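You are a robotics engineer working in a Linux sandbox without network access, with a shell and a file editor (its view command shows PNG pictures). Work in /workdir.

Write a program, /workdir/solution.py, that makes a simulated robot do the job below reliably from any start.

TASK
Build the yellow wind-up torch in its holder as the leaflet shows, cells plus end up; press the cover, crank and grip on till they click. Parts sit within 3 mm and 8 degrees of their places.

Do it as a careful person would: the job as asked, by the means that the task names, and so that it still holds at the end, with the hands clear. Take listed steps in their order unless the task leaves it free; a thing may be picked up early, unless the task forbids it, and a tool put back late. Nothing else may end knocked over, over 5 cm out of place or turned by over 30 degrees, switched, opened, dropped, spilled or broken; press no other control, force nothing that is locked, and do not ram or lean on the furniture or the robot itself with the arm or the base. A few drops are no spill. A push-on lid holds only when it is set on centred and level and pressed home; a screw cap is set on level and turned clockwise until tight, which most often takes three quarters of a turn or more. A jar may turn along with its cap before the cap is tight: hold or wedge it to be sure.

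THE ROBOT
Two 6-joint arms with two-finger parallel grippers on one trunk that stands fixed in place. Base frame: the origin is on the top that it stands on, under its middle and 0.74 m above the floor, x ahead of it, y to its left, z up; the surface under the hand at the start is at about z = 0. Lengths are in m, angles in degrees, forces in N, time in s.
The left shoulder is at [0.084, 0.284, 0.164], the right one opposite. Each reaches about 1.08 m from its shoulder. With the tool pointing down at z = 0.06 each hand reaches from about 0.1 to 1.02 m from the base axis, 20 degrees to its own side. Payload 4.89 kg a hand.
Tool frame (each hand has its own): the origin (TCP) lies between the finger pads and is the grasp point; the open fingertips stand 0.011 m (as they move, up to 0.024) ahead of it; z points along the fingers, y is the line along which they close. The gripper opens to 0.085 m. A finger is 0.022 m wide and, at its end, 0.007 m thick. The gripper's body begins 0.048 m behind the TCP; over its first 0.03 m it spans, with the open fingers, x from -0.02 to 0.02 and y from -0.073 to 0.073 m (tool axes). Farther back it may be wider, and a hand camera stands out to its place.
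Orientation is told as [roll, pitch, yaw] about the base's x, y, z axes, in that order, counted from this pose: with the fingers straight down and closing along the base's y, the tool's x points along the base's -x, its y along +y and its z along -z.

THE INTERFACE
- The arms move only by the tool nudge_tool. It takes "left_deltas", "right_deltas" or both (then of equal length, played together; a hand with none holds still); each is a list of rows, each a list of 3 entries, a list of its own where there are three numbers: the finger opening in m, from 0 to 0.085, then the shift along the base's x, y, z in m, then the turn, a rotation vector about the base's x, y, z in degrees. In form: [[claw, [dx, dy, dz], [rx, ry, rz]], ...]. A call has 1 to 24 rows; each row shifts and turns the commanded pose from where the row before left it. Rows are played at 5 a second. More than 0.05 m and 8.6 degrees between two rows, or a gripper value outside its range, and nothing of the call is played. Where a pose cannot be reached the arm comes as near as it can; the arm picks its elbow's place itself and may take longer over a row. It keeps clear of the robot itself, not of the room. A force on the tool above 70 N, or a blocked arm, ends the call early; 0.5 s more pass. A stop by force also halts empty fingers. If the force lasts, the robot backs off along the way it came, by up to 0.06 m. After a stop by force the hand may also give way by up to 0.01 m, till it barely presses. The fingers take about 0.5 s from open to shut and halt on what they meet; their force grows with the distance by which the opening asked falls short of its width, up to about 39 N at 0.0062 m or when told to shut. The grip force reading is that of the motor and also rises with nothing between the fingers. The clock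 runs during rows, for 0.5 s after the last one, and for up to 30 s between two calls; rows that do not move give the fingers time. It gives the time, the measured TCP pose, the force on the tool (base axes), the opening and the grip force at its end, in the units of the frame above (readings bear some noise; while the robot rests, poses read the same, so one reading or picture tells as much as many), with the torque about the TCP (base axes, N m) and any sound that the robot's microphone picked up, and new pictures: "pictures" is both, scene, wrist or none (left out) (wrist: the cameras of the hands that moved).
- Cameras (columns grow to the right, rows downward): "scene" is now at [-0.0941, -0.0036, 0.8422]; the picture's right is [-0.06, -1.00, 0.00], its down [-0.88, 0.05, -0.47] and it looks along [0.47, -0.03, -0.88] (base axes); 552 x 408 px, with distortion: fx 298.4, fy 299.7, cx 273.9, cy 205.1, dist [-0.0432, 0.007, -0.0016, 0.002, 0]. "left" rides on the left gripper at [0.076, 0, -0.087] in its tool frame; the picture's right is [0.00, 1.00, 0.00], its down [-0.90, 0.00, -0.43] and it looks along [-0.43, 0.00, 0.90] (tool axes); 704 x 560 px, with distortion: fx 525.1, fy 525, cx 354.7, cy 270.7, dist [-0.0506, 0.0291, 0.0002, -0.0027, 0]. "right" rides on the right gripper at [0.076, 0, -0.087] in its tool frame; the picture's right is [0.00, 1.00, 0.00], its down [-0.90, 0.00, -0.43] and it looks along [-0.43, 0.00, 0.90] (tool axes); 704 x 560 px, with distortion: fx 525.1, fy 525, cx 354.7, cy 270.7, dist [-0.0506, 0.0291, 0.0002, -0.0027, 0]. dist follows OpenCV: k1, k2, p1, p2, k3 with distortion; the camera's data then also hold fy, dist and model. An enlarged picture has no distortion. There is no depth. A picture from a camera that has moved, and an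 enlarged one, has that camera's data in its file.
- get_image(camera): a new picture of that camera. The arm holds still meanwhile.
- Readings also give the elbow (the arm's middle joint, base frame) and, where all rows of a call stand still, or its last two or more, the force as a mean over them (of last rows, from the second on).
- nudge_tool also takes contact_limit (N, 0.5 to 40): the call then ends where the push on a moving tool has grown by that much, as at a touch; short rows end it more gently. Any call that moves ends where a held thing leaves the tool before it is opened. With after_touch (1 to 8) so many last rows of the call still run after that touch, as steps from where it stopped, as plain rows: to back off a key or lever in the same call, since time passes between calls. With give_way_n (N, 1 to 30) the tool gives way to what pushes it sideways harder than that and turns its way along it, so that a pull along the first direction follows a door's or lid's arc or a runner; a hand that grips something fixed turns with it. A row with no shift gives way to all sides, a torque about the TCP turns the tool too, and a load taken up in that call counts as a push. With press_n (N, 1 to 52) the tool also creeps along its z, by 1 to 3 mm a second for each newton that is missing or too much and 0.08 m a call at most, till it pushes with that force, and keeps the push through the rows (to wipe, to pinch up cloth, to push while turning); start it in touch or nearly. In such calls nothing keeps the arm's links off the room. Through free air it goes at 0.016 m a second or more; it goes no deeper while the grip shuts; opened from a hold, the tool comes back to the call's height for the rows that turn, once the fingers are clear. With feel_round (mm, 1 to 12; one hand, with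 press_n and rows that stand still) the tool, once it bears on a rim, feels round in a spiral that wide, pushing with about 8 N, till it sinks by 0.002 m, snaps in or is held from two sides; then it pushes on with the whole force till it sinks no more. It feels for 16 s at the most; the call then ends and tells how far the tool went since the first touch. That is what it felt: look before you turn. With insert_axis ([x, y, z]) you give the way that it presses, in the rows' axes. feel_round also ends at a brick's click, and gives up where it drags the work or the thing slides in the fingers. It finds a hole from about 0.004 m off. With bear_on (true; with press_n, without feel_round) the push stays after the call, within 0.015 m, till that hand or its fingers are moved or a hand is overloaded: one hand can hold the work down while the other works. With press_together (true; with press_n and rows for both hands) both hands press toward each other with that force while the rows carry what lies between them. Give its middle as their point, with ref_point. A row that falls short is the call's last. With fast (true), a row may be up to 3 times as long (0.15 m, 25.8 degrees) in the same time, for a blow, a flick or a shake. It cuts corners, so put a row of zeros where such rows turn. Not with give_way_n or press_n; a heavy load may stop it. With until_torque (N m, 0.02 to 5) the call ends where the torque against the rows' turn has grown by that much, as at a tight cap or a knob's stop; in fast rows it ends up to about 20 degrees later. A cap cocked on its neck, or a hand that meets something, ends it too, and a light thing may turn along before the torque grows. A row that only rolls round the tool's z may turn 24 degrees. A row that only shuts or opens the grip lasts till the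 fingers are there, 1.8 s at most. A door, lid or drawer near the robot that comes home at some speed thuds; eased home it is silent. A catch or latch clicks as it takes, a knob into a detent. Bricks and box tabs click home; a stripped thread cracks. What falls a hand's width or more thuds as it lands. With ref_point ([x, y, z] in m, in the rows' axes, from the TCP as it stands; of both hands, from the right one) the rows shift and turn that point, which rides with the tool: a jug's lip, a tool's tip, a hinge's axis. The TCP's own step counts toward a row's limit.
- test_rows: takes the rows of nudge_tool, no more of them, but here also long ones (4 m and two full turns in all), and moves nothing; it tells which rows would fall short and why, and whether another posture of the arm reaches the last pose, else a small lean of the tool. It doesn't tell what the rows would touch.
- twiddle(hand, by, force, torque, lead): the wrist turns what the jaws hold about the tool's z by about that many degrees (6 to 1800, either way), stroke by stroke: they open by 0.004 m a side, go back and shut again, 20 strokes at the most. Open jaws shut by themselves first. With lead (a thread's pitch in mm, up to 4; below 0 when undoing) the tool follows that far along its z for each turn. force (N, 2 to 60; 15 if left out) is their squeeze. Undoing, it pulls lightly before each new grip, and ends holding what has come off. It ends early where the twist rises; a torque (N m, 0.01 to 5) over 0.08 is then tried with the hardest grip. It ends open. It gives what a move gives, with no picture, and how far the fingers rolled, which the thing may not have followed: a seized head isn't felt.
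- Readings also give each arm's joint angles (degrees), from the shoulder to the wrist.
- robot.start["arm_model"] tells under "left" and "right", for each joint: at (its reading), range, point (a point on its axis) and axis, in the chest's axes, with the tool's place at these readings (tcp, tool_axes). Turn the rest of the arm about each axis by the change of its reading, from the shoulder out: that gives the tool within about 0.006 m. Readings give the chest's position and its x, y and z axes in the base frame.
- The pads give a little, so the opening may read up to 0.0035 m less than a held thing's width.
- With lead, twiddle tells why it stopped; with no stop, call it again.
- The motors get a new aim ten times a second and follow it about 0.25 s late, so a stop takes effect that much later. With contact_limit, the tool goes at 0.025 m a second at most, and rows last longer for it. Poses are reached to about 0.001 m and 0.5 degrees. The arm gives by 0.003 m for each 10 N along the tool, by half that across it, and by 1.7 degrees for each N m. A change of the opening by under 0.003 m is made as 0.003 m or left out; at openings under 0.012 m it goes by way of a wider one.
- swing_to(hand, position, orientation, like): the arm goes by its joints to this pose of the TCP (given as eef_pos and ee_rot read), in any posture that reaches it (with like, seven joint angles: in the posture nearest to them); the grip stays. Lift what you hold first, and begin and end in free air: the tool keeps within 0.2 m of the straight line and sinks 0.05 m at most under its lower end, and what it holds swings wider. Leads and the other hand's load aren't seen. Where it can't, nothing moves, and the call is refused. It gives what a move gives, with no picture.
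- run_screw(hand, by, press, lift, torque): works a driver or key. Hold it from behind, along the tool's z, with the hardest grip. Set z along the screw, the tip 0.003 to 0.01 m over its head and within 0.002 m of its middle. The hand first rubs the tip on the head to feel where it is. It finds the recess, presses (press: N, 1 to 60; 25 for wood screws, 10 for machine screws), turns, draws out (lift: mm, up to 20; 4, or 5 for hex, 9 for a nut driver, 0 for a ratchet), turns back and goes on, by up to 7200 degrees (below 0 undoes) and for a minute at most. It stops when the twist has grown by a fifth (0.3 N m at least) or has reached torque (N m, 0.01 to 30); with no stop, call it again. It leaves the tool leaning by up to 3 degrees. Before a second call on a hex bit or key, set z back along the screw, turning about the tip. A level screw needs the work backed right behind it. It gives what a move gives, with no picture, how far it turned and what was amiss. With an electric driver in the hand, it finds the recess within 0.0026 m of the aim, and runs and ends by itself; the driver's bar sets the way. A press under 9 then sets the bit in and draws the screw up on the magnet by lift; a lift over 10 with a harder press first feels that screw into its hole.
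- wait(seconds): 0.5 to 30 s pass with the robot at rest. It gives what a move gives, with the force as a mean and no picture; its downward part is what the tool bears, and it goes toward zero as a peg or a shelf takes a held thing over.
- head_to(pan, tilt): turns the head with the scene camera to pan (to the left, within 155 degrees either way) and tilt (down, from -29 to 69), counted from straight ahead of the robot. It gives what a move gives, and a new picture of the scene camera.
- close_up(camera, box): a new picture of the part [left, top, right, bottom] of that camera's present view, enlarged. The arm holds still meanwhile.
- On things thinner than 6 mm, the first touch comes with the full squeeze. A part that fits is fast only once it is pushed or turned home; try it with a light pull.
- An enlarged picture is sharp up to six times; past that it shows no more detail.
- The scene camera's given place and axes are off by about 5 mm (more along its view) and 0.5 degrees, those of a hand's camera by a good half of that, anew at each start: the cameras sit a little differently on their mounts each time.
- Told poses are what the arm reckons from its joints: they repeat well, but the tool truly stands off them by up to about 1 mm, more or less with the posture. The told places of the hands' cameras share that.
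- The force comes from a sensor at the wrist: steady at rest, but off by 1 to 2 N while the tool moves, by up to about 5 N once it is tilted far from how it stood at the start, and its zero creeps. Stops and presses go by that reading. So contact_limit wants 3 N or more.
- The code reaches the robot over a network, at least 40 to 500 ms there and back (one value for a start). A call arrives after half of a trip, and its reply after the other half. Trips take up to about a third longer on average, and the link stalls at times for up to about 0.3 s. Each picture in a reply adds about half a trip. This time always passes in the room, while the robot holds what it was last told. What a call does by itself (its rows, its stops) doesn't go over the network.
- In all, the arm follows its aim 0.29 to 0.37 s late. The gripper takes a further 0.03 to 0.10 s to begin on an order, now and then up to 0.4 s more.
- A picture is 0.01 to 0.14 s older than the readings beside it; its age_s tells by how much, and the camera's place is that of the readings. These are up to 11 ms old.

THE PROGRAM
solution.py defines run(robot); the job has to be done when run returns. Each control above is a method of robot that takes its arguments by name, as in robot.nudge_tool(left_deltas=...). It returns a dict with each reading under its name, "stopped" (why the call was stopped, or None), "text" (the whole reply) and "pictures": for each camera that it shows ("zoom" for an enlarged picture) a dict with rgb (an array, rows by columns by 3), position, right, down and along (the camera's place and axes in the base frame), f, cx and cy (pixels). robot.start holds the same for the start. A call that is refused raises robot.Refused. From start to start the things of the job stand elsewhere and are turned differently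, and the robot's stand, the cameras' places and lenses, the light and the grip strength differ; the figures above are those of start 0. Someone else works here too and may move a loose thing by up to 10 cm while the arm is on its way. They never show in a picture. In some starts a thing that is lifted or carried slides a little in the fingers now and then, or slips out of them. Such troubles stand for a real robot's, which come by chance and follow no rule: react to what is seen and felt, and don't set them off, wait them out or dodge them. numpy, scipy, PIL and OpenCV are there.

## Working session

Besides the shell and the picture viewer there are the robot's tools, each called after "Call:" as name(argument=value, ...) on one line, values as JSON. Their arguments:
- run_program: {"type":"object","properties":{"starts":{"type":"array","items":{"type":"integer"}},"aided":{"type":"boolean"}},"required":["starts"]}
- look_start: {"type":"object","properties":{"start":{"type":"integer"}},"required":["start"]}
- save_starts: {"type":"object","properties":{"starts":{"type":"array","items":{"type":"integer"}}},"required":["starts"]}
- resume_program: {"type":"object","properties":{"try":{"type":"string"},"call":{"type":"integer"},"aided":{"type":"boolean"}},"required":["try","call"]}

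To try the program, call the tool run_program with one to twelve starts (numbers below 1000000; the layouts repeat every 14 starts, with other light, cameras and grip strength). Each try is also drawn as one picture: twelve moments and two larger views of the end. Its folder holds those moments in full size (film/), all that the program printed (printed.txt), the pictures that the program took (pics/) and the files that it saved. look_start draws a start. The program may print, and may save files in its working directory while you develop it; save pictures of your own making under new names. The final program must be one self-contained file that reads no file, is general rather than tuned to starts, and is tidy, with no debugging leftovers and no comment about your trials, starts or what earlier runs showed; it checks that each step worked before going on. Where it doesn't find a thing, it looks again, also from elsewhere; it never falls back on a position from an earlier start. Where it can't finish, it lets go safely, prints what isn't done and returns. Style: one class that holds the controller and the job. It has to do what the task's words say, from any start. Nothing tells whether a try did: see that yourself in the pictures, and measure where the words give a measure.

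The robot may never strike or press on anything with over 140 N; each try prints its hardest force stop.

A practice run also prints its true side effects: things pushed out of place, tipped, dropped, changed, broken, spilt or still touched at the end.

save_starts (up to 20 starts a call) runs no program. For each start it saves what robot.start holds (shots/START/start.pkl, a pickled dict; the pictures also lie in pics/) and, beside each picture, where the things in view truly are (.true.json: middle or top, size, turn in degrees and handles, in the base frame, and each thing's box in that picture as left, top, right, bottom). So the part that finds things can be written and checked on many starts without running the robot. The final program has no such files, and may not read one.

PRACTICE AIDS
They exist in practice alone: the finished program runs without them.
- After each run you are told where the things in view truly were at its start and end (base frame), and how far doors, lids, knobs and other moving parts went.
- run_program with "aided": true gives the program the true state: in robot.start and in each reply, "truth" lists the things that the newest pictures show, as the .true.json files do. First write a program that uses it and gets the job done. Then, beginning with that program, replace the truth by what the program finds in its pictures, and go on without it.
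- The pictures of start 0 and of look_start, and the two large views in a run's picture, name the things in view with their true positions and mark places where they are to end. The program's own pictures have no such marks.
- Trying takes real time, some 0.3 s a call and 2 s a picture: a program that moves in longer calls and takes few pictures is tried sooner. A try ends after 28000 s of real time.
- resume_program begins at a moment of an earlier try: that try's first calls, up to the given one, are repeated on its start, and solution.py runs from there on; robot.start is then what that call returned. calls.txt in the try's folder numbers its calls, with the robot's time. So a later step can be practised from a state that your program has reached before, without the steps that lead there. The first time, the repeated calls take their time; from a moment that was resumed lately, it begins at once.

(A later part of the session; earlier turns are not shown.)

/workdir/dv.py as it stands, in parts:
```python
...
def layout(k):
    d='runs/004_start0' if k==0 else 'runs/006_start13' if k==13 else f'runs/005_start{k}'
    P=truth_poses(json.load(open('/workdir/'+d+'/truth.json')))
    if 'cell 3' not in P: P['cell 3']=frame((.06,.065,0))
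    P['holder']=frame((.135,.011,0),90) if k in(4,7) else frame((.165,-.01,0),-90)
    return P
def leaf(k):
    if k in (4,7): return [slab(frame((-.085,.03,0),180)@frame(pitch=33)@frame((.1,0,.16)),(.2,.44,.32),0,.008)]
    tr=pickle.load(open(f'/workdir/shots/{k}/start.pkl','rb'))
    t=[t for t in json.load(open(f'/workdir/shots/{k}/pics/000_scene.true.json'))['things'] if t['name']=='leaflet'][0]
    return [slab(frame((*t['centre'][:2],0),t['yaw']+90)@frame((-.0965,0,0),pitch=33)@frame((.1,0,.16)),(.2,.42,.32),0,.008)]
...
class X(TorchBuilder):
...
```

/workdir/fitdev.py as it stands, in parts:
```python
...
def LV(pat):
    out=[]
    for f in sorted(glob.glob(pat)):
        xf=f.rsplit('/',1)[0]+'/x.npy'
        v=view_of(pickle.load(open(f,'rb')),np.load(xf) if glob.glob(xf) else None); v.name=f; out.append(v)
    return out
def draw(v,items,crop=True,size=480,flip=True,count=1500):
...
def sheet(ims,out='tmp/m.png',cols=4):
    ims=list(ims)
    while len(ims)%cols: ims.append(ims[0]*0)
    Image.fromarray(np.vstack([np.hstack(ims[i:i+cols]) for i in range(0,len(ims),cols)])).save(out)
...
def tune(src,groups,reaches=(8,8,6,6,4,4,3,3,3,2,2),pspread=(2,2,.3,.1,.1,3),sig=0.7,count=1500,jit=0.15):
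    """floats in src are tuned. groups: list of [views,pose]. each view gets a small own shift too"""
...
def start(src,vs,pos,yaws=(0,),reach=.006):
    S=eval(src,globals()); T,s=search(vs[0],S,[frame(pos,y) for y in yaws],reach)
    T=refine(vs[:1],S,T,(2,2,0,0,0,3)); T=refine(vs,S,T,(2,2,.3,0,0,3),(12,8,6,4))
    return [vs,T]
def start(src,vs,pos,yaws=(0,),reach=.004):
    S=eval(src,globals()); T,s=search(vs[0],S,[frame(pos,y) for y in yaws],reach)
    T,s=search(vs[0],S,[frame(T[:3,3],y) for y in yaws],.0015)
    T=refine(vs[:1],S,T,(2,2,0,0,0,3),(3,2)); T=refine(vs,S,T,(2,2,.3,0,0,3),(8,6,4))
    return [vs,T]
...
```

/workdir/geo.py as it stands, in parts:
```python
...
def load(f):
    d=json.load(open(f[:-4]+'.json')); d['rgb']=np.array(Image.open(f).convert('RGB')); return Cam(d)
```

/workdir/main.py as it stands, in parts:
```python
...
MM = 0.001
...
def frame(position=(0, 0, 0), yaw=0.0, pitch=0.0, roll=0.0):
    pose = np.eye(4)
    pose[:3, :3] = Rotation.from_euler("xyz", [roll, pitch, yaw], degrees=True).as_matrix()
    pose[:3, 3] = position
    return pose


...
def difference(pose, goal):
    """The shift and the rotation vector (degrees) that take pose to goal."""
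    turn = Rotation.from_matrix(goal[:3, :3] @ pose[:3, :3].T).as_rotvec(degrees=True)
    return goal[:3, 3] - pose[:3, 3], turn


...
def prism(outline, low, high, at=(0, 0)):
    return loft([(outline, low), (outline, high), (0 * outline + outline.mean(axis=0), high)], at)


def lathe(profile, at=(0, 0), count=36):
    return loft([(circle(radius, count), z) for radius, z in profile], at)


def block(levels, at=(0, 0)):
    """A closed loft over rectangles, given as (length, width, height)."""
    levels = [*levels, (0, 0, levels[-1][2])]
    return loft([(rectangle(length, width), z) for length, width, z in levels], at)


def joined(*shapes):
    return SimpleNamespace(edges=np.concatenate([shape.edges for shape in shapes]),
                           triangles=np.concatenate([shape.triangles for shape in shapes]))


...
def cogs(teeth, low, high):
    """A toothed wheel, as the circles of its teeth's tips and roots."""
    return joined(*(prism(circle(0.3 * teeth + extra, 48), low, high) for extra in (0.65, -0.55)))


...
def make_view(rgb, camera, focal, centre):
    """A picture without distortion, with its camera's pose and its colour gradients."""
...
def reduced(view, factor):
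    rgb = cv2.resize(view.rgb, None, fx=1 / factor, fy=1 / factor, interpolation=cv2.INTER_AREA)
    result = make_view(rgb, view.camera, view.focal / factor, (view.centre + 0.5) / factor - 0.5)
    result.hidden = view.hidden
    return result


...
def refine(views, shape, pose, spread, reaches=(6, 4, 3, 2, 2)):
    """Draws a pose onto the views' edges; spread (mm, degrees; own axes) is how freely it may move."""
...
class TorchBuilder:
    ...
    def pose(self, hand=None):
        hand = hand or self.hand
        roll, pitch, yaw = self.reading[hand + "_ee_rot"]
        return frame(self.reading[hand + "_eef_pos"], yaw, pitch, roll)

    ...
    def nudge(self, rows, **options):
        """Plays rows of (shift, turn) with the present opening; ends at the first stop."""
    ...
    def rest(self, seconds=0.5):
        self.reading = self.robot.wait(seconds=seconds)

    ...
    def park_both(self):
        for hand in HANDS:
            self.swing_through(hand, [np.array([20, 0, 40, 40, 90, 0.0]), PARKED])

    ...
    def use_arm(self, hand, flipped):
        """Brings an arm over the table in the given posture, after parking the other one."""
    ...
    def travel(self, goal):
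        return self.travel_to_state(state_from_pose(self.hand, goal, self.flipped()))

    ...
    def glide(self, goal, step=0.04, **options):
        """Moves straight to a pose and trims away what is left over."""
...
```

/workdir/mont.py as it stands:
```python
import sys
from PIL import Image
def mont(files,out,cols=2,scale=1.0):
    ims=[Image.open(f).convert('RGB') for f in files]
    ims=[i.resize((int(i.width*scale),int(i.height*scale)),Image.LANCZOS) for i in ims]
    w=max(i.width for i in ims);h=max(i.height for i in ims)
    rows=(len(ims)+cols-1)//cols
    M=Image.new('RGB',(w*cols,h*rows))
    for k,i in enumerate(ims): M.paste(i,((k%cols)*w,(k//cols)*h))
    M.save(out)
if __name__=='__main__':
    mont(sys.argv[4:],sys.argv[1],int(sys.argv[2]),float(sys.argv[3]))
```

```bash
cd /workdir && head -60 runs/010_start9/printed.txt | cut -c1-260; V=runs/010_start9/v; python mont.py tmp/m.png 6 0.66 $V/00[7-9]*.png $V/01[0-5]*.png $V/02[678]*.png $V/03[1-48]*.png $V/04[1-5]*.png
```

```text
  1 calibrate holder 0 score 0.62 [164.4 -11.8 0.6 y-89.7 t0.0]
  2 calibrate holder 90 score 0.55 [165.6 -10.2 0.0 y-89.8 t0.0]
  3 calibrate holder 150 score 0.67 [165.8 -9.9 0.4 y-89.8 t0.0]
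  4 calibrate holder -150 score 0.76 [164.7 -9.4 0.8 y-89.7 t0.0]
  5 calibrate holder -90 score 0.61 [163.7 -9.9 0.6 y-89.5 t0.0]
  6 calibrate holder 180 score 0.61 [164.6 -10.6 -0.6 y-89.7 t0.0]
holder [164.7 -10.5 0.0 y-89.3 t0.0]
  7 hover case rightFalse score 0.57 [299.3 208.3 0.0 y-92.9 t0.0]
err [-1.08  0.32 -0.4 ] [-0.11 -0.19 -0.18] None
  8 open case  score 0.44 [299.2 208.8 0.1 y-92.9 t0.0]
width 0.0562 33.9 [-0.1  0.  -0.3]
in hand [0.8 0.8 -22.6 y179.9 t0.1]
  9 held case  score 0.42 [165.3 -8.5 28.3 y-89.4 t0.3]
   tight [0.7 -0.1 -22.6 y-180.0 t0.1] free [0.1 -0.1 -21.3 y-179.6 t0.2]
err [-0.14 -0.12 -0.  ] [ 0.3  -0.1   0.29]
   9.1:0,-0,-0 8.2:-0,0,0 6.9:0,-0,-0 6.2:-0,-2,2 5.7:-0,-2,2 5.2:-1,-6,6 4.9:-1,-6,6 3.7:-0,-6,6 3.4:-0,-5,6 2.3:-1,-6,9 2.2:-0,-6,8 1.9:-2,-7,13 err [-0.04  1.18 -1.9 ] [0.3  0.2  0.39]
  10 seat case [1.8 -0.0 0.4 y-0.0 t0.1] score 0.61 [164.8 -12.2 8.4 y-89.3 t0.1]
  11 hover cell 1 rightFalse score 0.70 [322.8 26.1 0.0 y-104.0 t0.0]
err [ 0.14  0.65 -0.11] [-0.1   0.01  0.1 ] None
  12 open cell 1  score 0.71 [323.1 25.9 0.1 y-104.0 t0.0]
width 0.014 33.8 [ 0.  -0.2  0.2]
in hand [0.7 0.2 -33.7 y-99.9 t0.1]
  13 held cell 1  score 0.63 [182.5 -34.9 51.1 y0.9 t0.1]
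   tight [0.9 -0.1 -33.7 y-99.9 t0.1] free [0.2 -0.0 -32.5 y-99.9 t0.3]
  14 host case  score 0.66 [164.3 -12.4 8.4 y-89.3 t0.1]
err [-0.01 -0.05  0.61] [ 0.19  0.03 -0.23]
   6.3:-0,0,0 5.2:-0,0,1 5.2:-0,0,1 4.9:-0,1,3 2.8:0,0,0 1.6:0,0,0 0.6:0,0,0 -0.4:0,0,0 -0.6:0,-0,3 -0.6:-1,-1,6 -0.6:-1,-2,9 -0.6:-2,-2,12 err [-0.01  0.05  0.61] [ 0.19  0.03 -0.23]
  15 seat cell 1 [0.1 -0.7 -0.0 y0.0 t0.2] score 0.64 [181.1 -37.4 11.4 y0.8 t0.1]
  16 hover cell 2 rightFalse score 0.65 [166.8 173.4 0.0 y-51.0 t0.0]
err [-0.43 -0.29 -0.32] [ 0.15 -0.16  0.1 ] None
  17 open cell 2  score 0.69 [166.9 173.8 0.1 y-51.0 t0.0]
width 0.014 33.8 [-0.2  0.2 -0.2]
in hand [0.1 0.3 -33.8 y-119.9 t0.2]
  18 held cell 2  score 0.59 [149.0 -36.2 50.8 y-79.2 t0.3]
   tight [0.1 -0.1 -33.8 y-119.9 t0.2] free [-0.7 -0.1 -32.3 y-119.9 t0.5]
  19 host case  score 0.68 [164.5 -12.8 8.5 y-89.3 t0.1]
err [-0.21 -0.02 -0.41] [-0.08 -0.4  -0.02]
   8.4:-0,0,0 7.1:0,0,0 6.2:-0,0,0 4.9:-0,0,0 3.8:0,0,0 2.8:0,0,-0 1.9:-0,0,0 0.7:0,0,0 -0.1:0,0,0 -0.4:0,0,2 -0.4:-1,-1,6 -0.4:-1,-1,6 -0.4:-1,-1,10 -0.4:-2,-2,12 err [-0.51 -0.22  0.39] [-0.01 -0.34 -0.02]
  20 seat cell 2 [0.2 -0.7 0.1 y0.0 t0.2] score 0.57 [147.7 -37.8 11.6 y-79.2 t0.1]
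  21 hover cell 3 rightFalse score 0.66 [157.1 259.2 0.0 y11.0 t0.0]
err [ 0.29 -0.25 -0.51] [ 0.38  0.19 -0.1 ] None
  22 open cell 3  score 0.67 [156.9 259.7 0.1 y11.0 t0.0]
width 0.014 33.9 [0.1 0.3 0.4]
in hand [0.7 0.1 -33.9 y-59.6 t0.4]
  23 held cell 3  score 0.60 [164.4 -37.6 52.1 y121.1 t0.5]
   tight [0.6 0.0 -33.9 y-59.6 t0.4] free [-0.1 0.0 -32.6 y-59.6 t0.7]
  24 host case  score 0.66 [164.4 -12.8 8.6 y-89.4 t0.1]
err [ 0.27 -0.05  0.37] [ 0.09 -0.29 -0.24]
   6.3:0,-0,0 5.5:0,-0,0 4.8:-0,0,1 3.5:-0,0,0 2.5:-0,0,0 1.6:-0,-0,0 0.6:0,0,-0 0.6:0,-0,-0 -0.6:-0,-0,3 -0.6:-0,-0,4 -0.6:-1,-1,6 -0.6:-2,-1,9 -0.7:-2,-2,12 err [ 0.47 -0.25  0.67] [ 0.09 -0.19 -0.24]
  25 seat cell 3 [0.1 -0.2 0.2 y-0.0 t0.2] score 0.60 [164.8 -37.2 11.7 y121.0 t0.1]
  26 hover dynamo rightFalse score 0.60 [241.4 100.1 -0.0 y-50.0 t0.0]
err [ 1.02 -0.22 -0.41] [ 0.32  0.16 -0.  ] None
  27 open dynamo  score 0.73 [241.6 100.8 0.0 y-50.0 t0.0]
width 0.0068 33.7 [-0.3  0.1  0.2]
in hand [1.1 -0.6 -36.4 y-110.0 t0.4]
  28 held dynamo  score 0.55 [154.9 42.4 51.6 y30.6 t0.7]
   tight [1.1 -0.0 -36.4 y-110.0 t0.3] free [1.0 -0.0 -36.3 y-110.0 t0.4]
  29 host case  score 0.58 [165.3 -13.1 8.7 y-89.6 t0.1]
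err [-0.58 -0.07 -0.26] [-0.17 -0.3  -0.28]
   6.1:0,-0,-0 4.9:-0,0,0 3.8:0,-0,0 3.3:-1,0,2 2.2:-1,0,1 0.6:-0,-0,-0 -0.6:-0,-0,0 -0.8:0,-0,3 -0.8:-0,-0,3 -0.8:-1,2,5 -1.0:-1,-1,8 -1.0:-2,0,11 err [-0.08 -0.37  1.04] [-0.24 -0.23 -0.28]
```

View /workdir/tmp/m.png

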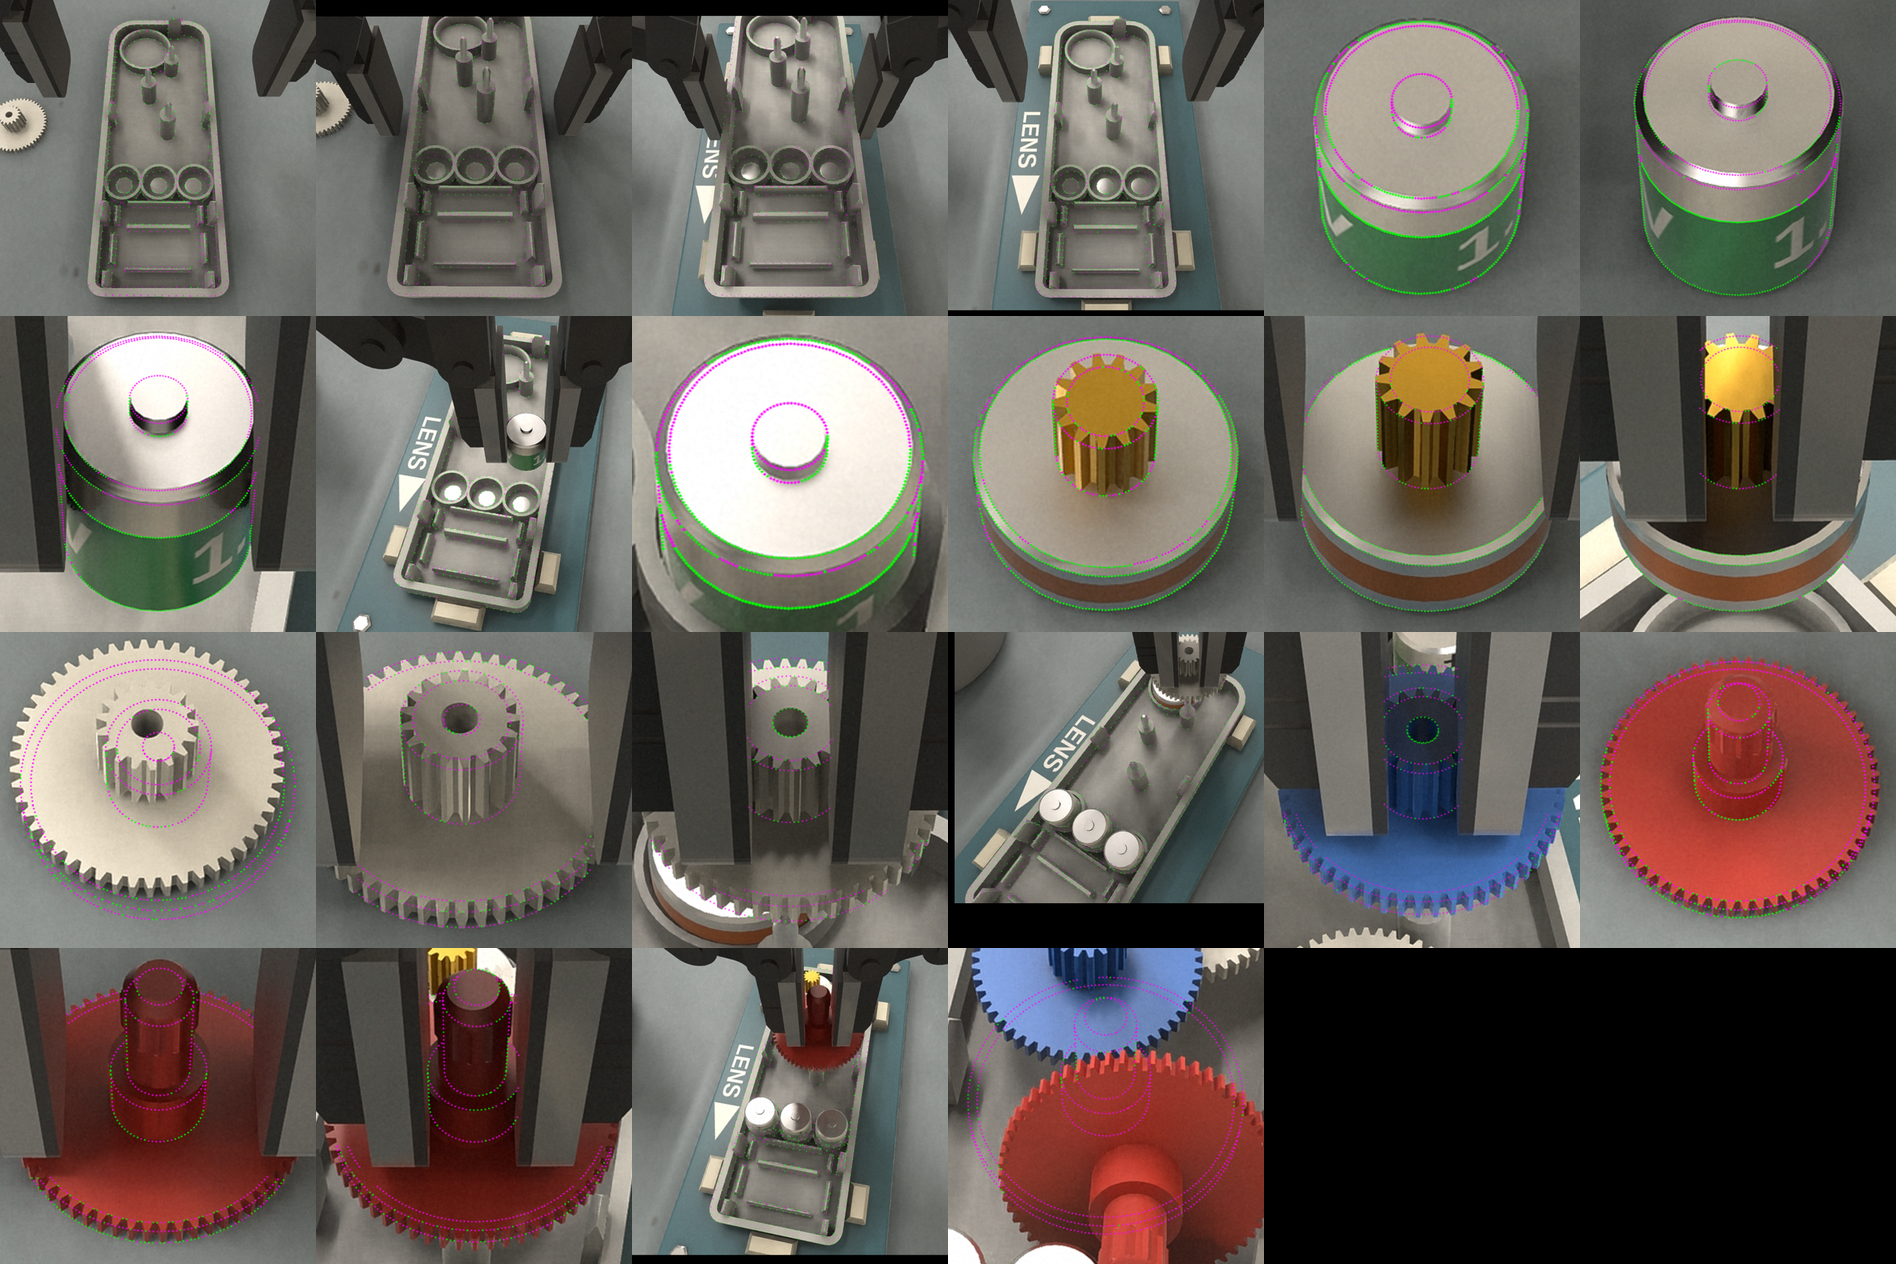

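```bash
cd /workdir && cp solution.py tmp/phys1.py && cat > solution.py <<'EOF'
import sys; sys.path.insert(0,'/workdir')
from dv import *
def run(robot):
    b=X(robot); b.park_both(); b.poses=layout(9); b.furniture=leaf(9)
    b.use_arm('right',False); b.travel(frame((0.165,0,0.08),90)); b.rest()
    Z=np.zeros(3); P=b.pose(); cmd=np.zeros(3)
    def show(): 
        sh,t=difference(P,b.pose()); return '%.1f,%.1f,%.1f|%.1f,%.1f,%.1f'%(*(sh*1000-cmd),*t)
    print(b.reading['right_eef_pos'],b.reading['right_ee_rot'])
    def seq(tag,steps):
        nonlocal cmd
        o=[]
        for d in steps:
            if d is None: b.rest()
            else: cmd=cmd+d; b.nudge([(np.array(d)*MM,Z)])
            o.append(show())
        print(tag,'  '.join(o))
    seq('rest',[None]*3); seq('zero',[Z]*4)
    seq('x.2',[(.2,0,0)]*10); seq('x-.2',[(-.2,0,0)]*10)
    seq('y.2',[(0,.2,0)]*8); seq('z-1',[(0,0,-1)]*8)
    seq('x5',[(5,0,0),None,(-5,0,0),None,(5,0,0),None,(-5,0,0),None])
    seq('z20',[(0,0,20),None,(0,0,-20),None,(0,0,20),None,(0,0,-20),None])
EOF
cat >> fitdev.py <<'EOF'
def LN(pat):
    out=[]
    for f in sorted(glob.glob(pat+'.pkl')):
        d=pickle.load(open(f,'rb')); v=make_view(d['rgb'],d['camera'],d['focal'],d['centre']); v.hidden=d['hidden']; v.d=d; v.name=f; out.append(v)
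    return out
EOF
cat > tmp/t1.py <<'EOF'
import sys; sys.path.insert(0,'/workdir')
from fitdev import *
src='''joined(block([(200.0,96.0,0),(200.0,96.0,7.0),(198.7,94.7,8)]),
 *[block([(16.0,9.0,8),(16.0,9.0,13.5),(13.0,5.8,16.5)],(x,y*32.8)) for x in (55.5,-48.5) for y in (1,-1)],
 *[block([(9.0,20.0,8),(9.0,20.0,13.5),(5.8,17.0,16.5)],(x,0)) for x in (79.5,-75.2)],
 prism(np.array([(39.5,-39.0),(20.0,-32.0),(20.0,-46.0)]),8,8.1))'''
vb=LV(B+'cal_*'); va=LV(A+'cal_*');h=LV(A+'holder*'); vc=LN('runs/010_start9/v/*calib*')
g=[start(src,vb,(.1642,-.0098,0),[-90]),start(src,va+h,(.135,.011,0),[89.7])]+[[[v],v.d['pose']] for v in vc]
S=tune(src,g,jit=.3,pspread=(2,2,1,.2,.2,3))
ims+=[draw(v,[(S,g[1][1])],size=480) for v in h]+[draw(vc[0],[(S,g[2][1])],size=480)]
v=LN('runs/010_start9/v/04[123]*')
src='''joined(cogs(59,0,3),lathe([(5.9,3),(5.9,10.0),(4.1,10.0),(4.2,23.0),(2.9,24.8),(0,24.8)]))'''
vo=LV(B+'red*')
g=[[[w],w.d['pose']] for w in v[:2]]+[[[w],frame((-.0161,.1603,0))] for w in vo]
for k in g: k[1]=refine([reduced(k[0][0],4)],eval(src),k[1],(2,2,.1,0,0,0))
S=tune(src,g,jit=.1,pspread=(2,2,.2,.1,.1,0))
ims+=[draw(k[0][0],[(S,k[1])],size=480) for k in g[:3]]
sheet(ims,cols=3)
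EOF
python tmp/t1.py
```

```text
joined(block([(199.66,94.97,0),(199.59,95.95,5.92),(198.53,94.88,8)]),
 *[block([(15.99,8.53,8),(16.07,8.74,13.43),(13.32,5.81,16.18)],(x,y*32.69)) for x in (55.85,-48.10) for y in (1,-1)],
 *[block([(8.59,19.85,8),(8.82,20.26,13.17),(5.84,17.18,16.15)],(x,0)) for x in (79.61,-74.76)],
 prism(np.array([(39.78,-39.07),(20.17,-32.03),(20.16,-45.89)]),8,8.41))
  at [164.223  -9.389   1.071] yaw -89.99 tilt 0.18 support [0.647 0.722 0.721 0.634 0.644 0.736]
  at [135.045  10.642   0.203] yaw 89.72 tilt 0.15 support [0.716 0.716 0.768 0.794 0.713 0.703 0.757 0.649 0.819]
  at [163.598 -11.132   1.881] yaw -89.74 tilt 0.22 support [0.804]
  at [165.754 -10.627  -0.056] yaw -89.61 tilt 0.32 support [0.625]
  at [166.285  -9.934   1.2  ] yaw -89.85 tilt 0.21 support [0.712]
  at [165.09   -9.081   1.431] yaw -89.70 tilt 0.17 support [0.816]
  at [163.758  -9.049   1.708] yaw -89.60 tilt 0.24 support [0.746]
  at [165.558  -9.481   1.043] yaw -89.61 tilt 0.23 support [0.738]
joined(cogs(59,0,3),lathe([(5.83,3),(6.14,10.45),(3.84,10.04),(4.31,23.64),(2.84,25.56),(0,24.80)]))
  at [ 20.228 244.571   0.058] yaw -92.00 tilt 0.00 support [0.269]
  at [ 20.42  245.077   0.129] yaw -92.00 tilt 0.01 support [0.347]
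  at [-15.896 160.184  -0.061] yaw 0.00 tilt 0.00 support [0.358]
  at [-15.863 160.368   0.102] yaw 0.00 tilt 0.02 support [0.333]
```

Call:
run_program(starts=[9], aided=true)

```text
start 9: the program ran to its end; ended at 73 s after 68 calls; force stops 0; side effects: none; picture: runs/011_start9/film.png
truly, at the start (base frame, m): bottom case middle [0.299, 0.208, 0.016], turned -93.0 degrees; short cell middle [0.323, 0.026, 0.009], turned -104.0 degrees; short cell middle [0.167, 0.173, 0.009], turned -51.0 degrees; short cell middle [0.157, 0.259, 0.009], turned 11.0 degrees; dynamo middle [0.241, 0.1, 0.01], turned -50.0 degrees; white gear middle [0.226, 0.221, 0.006], turned -95.0 degrees; blue gear middle [0.049, 0.077, 0.006], turned -69.0 degrees; red gear middle [0.02, 0.245, 0.013], turned -92.0 degrees; switch board middle [0.013, -0.11, 0.018], turned -88.0 degrees; triple reflector middle [0.174, -0.167, 0.013], turned -91.0 degrees; flat lens middle [0.014, -0.15, 0.018], turned -88.0 degrees; top cover middle [0.24, -0.285, 0.014], turned -85.0 degrees; crank arm middle [0.103, -0.192, 0.008], turned 7.0 degrees; crank grip middle [0.049, -0.248, 0.008], turned -99.0 degrees; leaflet middle [0.474, 0.011, 0.133], turned -97.0 degrees; gear carton middle [0.53, 0.44, 0.065], turned -87.0 degrees
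truly, at the end (base frame, m): bottom case middle [0.299, 0.208, 0.016], turned -93.0 degrees; short cell middle [0.167, 0.173, 0.009], turned -51.0 degrees; short cell middle [0.157, 0.259, 0.009], turned 11.0 degrees; dynamo middle [0.241, 0.1, 0.01], turned -50.0 degrees; white gear middle [0.226, 0.221, 0.006], turned -95.0 degrees; blue gear middle [0.049, 0.077, 0.006], turned -69.0 degrees; red gear middle [0.02, 0.245, 0.013], turned -92.0 degrees; switch board middle [0.013, -0.11, 0.018], turned -88.0 degrees; flat lens middle [0.014, -0.15, 0.018], turned -88.0 degrees; top cover middle [0.24, -0.285, 0.014], turned -85.0 degrees; crank arm middle [0.103, -0.192, 0.008], turned 7.0 degrees; crank grip middle [0.049, -0.248, 0.008], turned -99.0 degrees; slotted rest middle [0.013, -0.13, 0.005], turned -88.0 degrees; leaflet middle [0.474, 0.011, 0.133], turned -97.0 degrees
[0.1647, 0.0, 0.08] [0.0, 0.0, 89.8]
rest 0.0,0.0,0.0|0.0,0.0,0.0  0.0,0.0,0.0|0.0,0.0,0.0  0.0,0.0,0.0|0.0,0.0,0.0
zero 0.0,0.0,0.0|0.0,0.0,0.0  0.0,0.0,0.0|0.0,0.0,0.0  0.0,0.0,0.0|0.0,0.0,0.0  0.0,0.0,0.0|0.0,0.0,0.0
x.2 -0.2,0.0,0.0|0.0,0.0,0.0  0.7,0.1,0.2|0.0,0.0,0.0  0.5,0.1,0.2|0.0,0.0,0.0  0.3,0.1,0.2|0.0,0.0,0.0  0.1,0.1,0.2|0.0,0.0,0.0  -0.1,0.1,0.2|0.0,0.0,0.0  0.8,-0.2,-0.1|0.0,0.0,0.0  0.6,-0.2,-0.1|0.0,0.0,0.0  0.4,-0.2,-0.1|0.0,0.0,0.0  0.2,-0.2,-0.1|0.0,0.0,0.0
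x-.2 0.4,-0.2,-0.1|0.0,0.0,0.0  0.6,-0.2,-0.1|0.0,0.0,0.0  0.8,-0.2,-0.1|0.0,0.0,0.0  1.0,-0.2,-0.1|0.0,0.0,0.0  -0.0,0.1,-0.2|0.0,0.0,0.0  0.3,0.1,-0.2|0.0,0.0,0.0  0.4,0.1,-0.3|0.0,0.0,0.0  0.7,0.1,-0.2|0.0,0.0,0.0  0.9,0.1,-0.2|0.0,0.0,0.0  -0.0,0.1,-0.2|0.0,0.0,0.0
y.2 -0.0,-0.1,-0.2|0.0,0.0,0.0  -0.0,-0.3,-0.2|0.0,0.0,0.0  0.1,0.6,-0.4|0.0,0.0,0.0  0.1,0.4,-0.3|0.0,0.0,0.0  0.1,0.2,-0.3|0.0,0.0,0.0  0.1,0.0,-0.3|0.0,0.0,0.0  0.1,-0.2,-0.3|0.0,0.0,0.0  0.2,0.6,-0.2|0.0,0.0,0.0
z-1 -0.0,0.6,-0.0|0.0,0.0,0.0  0.3,0.5,-0.6|0.0,0.0,0.0  -0.0,0.5,-0.3|0.0,0.0,0.0  0.2,0.4,-0.5|0.0,0.0,0.0  0.1,0.5,-0.5|0.0,0.0,0.0  0.2,0.4,-0.6|0.0,0.0,0.0  0.1,0.4,-0.6|0.0,0.0,0.0  0.2,0.4,-0.7|0.0,0.0,0.0
x5 0.2,0.1,-0.8|0.0,0.1,0.0  0.2,0.1,-0.8|0.0,0.0,0.0  0.2,0.6,-0.8|0.0,0.0,0.0  0.2,0.5,-0.8|0.0,0.0,0.0  0.4,0.1,-0.6|0.0,0.0,0.0  0.3,0.1,-0.6|0.0,0.0,0.0  0.2,0.7,-0.7|0.0,0.0,0.0  0.2,0.7,-0.7|0.0,0.0,0.0
z20 0.2,0.4,-0.9|0.1,-0.0,0.0  0.2,0.3,-0.9|0.0,0.0,0.0  0.2,0.6,-0.3|0.0,0.0,0.0  0.1,0.5,-0.4|0.0,0.0,0.0  0.2,0.6,-0.4|0.1,-0.0,0.0  0.1,0.6,-0.4|0.0,0.0,0.0  0.2,0.5,-0.0|0.0,0.0,0.0  0.1,0.4,-0.1|0.0,0.0,0.0
```

View /workdir/tmp/m.png

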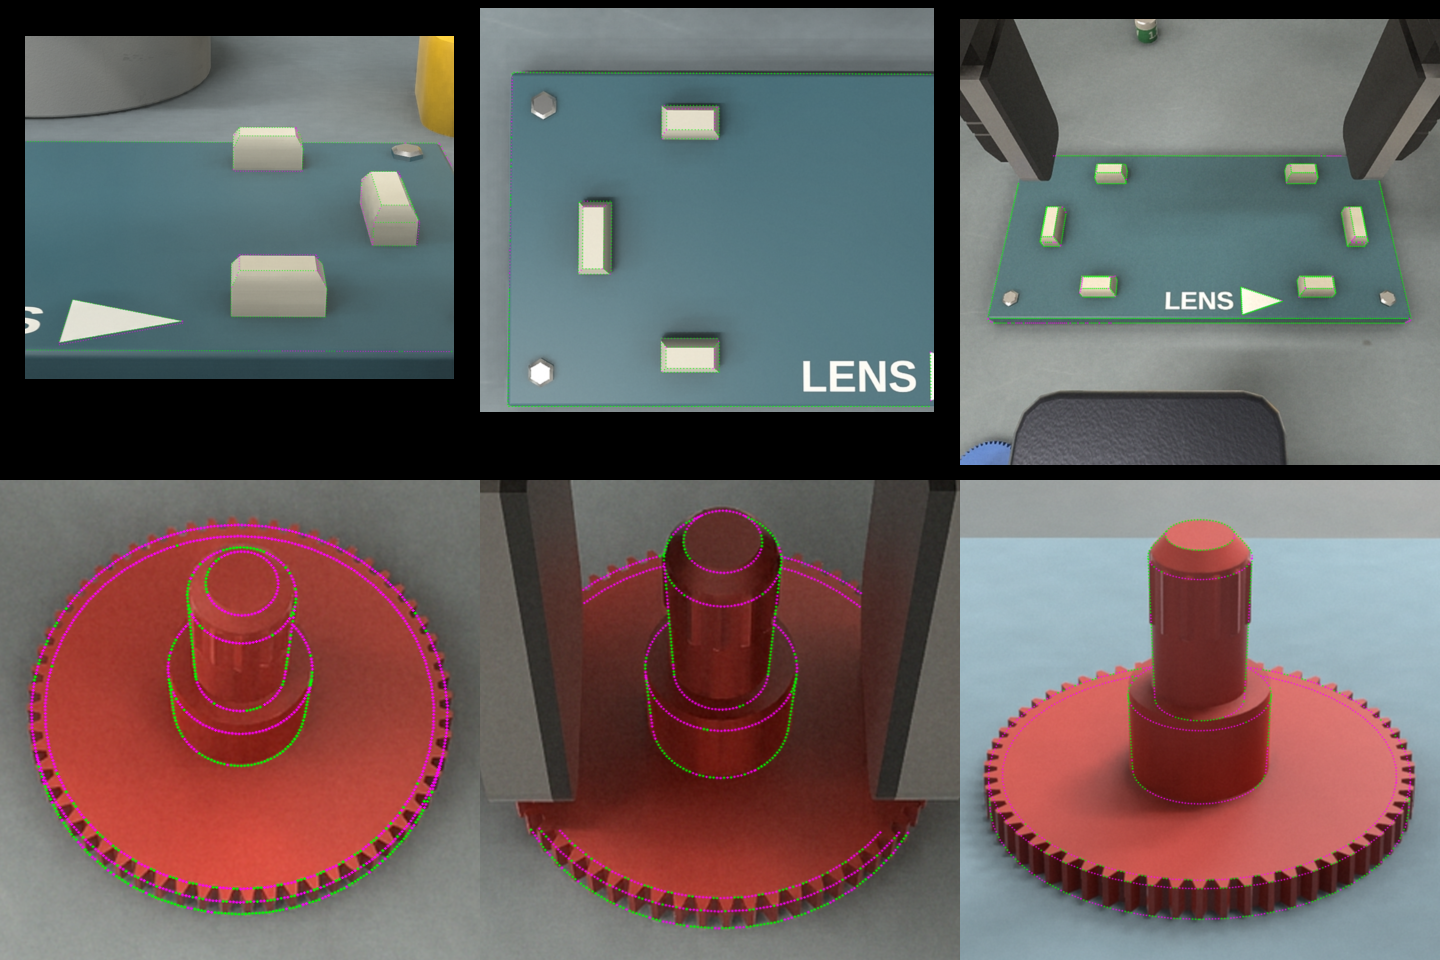

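```bash
cd /workdir && cat > solution.py <<'EOF'
import sys; sys.path.insert(0,'/workdir')
from dv import *
def run(robot):
    b=X(robot); b.reading=robot.start; b.hand='right'; b.poses=layout(9); b.furniture=leaf(9)
    b.glide(frame((0.165,0,0.08),60)); b.rest()
    Z=np.zeros(3); P=b.pose()
    def show(): 
        sh,t=difference(P,b.pose()); return '%.1f,%.1f,%.1f|%.1f,%.1f,%.1f'%(*(sh*1000),*t)
    print(b.reading['right_eef_pos'],b.reading['right_ee_rot'])
    def seq(tag,steps):
        o=[]
        for d in steps:
            b.nudge([(np.array(d[:3])*MM,np.array(d[3:]))]); o.append(show())
        print(tag,'  '.join(o))
    seq('rx',[(0,0,0,.15,0,0)]*9); seq('-rx',[(0,0,0,-.15,0,0)]*9)
    seq('ry',[(0,0,0,0,.15,0)]*8); seq('rz',[(0,0,0,0,0,.15)]*8)
    o=[]
    for i in range(7):
        b.reading=robot.swing_to(hand='right',position=[0.165+i*0.00025,0,0.08],orientation=[0,0,60]); b.rest(); o.append(show())
    print('swing','  '.join(o))
    o=[]
    for i in range(7):
        b.nudge([(np.array([0.00025,0,0]),Z)],give_way_n=20); o.append(show())
    print('give','  '.join(o))
    o=[]
    for i in range(7):
        b.nudge([(np.array([0.00025,0,0]),Z)],contact_limit=20); o.append(show())
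    print('limit','  '.join(o))
EOF
sed -n 1,30p runs/011_start9/calls.txt | tr '\n' ';'
```

```text
1 2.1 s swing_to;2 4.3 s swing_to;3 6.3 s swing_to;4 8.5 s swing_to;5 10.3 s swing_to;6 12.2 s swing_to;7 14.0 s swing_to;8 15.9 s nudge_tool;9 17.0 s wait;10 18.0 s wait;11 19.1 s wait;12 20.1 s wait;13 21.0 s nudge_tool;14 21.9 s nudge_tool;15 22.9 s nudge_tool;16 23.8 s nudge_tool;17 24.7 s nudge_tool;18 25.6 s nudge_tool;19 26.5 s nudge_tool;20 27.4 s nudge_tool;21 28.4 s nudge_tool;22 29.3 s nudge_tool;23 30.2 s nudge_tool;24 31.1 s nudge_tool;25 32.0 s nudge_tool;26 32.9 s nudge_tool;27 33.8 s nudge_tool;28 34.8 s nudge_tool;29 35.7 s nudge_tool;30 36.6 s nudge_tool;
```

Call:
resume_program(try="011_start9", call=14, aided=true)

```text
start 9: the program crashed; ended at 22 s after 0 calls; force stops 0; side effects: none; picture: runs/012_start9/film.png
truly, at the start (base frame, m): bottom case middle [0.299, 0.208, 0.016], turned -93.0 degrees; short cell middle [0.323, 0.026, 0.009], turned -104.0 degrees; short cell middle [0.167, 0.173, 0.009], turned -51.0 degrees; short cell middle [0.157, 0.259, 0.009], turned 11.0 degrees; dynamo middle [0.241, 0.1, 0.01], turned -50.0 degrees; white gear middle [0.226, 0.221, 0.006], turned -95.0 degrees; blue gear middle [0.049, 0.077, 0.006], turned -69.0 degrees; red gear middle [0.02, 0.245, 0.013], turned -92.0 degrees; switch board middle [0.013, -0.11, 0.018], turned -88.0 degrees; triple reflector middle [0.174, -0.167, 0.013], turned -91.0 degrees; flat lens middle [0.014, -0.15, 0.018], turned -88.0 degrees; top cover middle [0.24, -0.285, 0.014], turned -85.0 degrees; crank arm middle [0.103, -0.192, 0.008], turned 7.0 degrees; crank grip middle [0.049, -0.248, 0.008], turned -99.0 degrees; leaflet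 middle [0.474, 0.011, 0.133], turned -97.0 degrees; gear carton middle [0.53, 0.44, 0.065], turned -87.0 degrees
truly, at the end (base frame, m): bottom case middle [0.299, 0.208, 0.016], turned -93.0 degrees; short cell middle [0.167, 0.173, 0.009], turned -51.0 degrees; short cell middle [0.157, 0.259, 0.009], turned 11.0 degrees; dynamo middle [0.241, 0.1, 0.01], turned -50.0 degrees; white gear middle [0.226, 0.221, 0.006], turned -95.0 degrees; blue gear middle [0.049, 0.077, 0.006], turned -69.0 degrees; red gear middle [0.02, 0.245, 0.013], turned -92.0 degrees; switch board middle [0.013, -0.11, 0.018], turned -88.0 degrees; flat lens middle [0.014, -0.15, 0.018], turned -88.0 degrees; top cover middle [0.24, -0.285, 0.014], turned -85.0 degrees; crank arm middle [0.103, -0.192, 0.008], turned 7.0 degrees; crank grip middle [0.049, -0.248, 0.008], turned -99.0 degrees; slotted rest middle [0.013, -0.13, 0.005], turned -88.0 degrees; leaflet middle [0.474, 0.011, 0.133], turned -97.0 degrees
Traceback (most recent call last):
  File "solution.py", line 4, in run
    b=X(robot); b.reading=robot.start; b.hand='right'; b.poses=layout(9); b.furniture=leaf(9)
  File "<string>", line 648, in __init__
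KeyError: 'left'
```

```bash
cd /workdir; ls; cat build.sh; wc -l src/*.py
```

```text
__pycache__
ba.py
build.sh
dev.py
dv.py
fitdev.py
geo.py
kin.py
main.py
mont.py
pics
runs
shots
solution.py
src
start0
tmp
vm.py
cat src/*.py > main.py
   62 src/10_head.py
  146 src/20_arm.py
   99 src/30_shapes.py
   91 src/35_parts.py
  239 src/40_vision.py
  233 src/60_motion.py
   47 src/70_seeing.py
   71 src/80_job.py
  988 total
```

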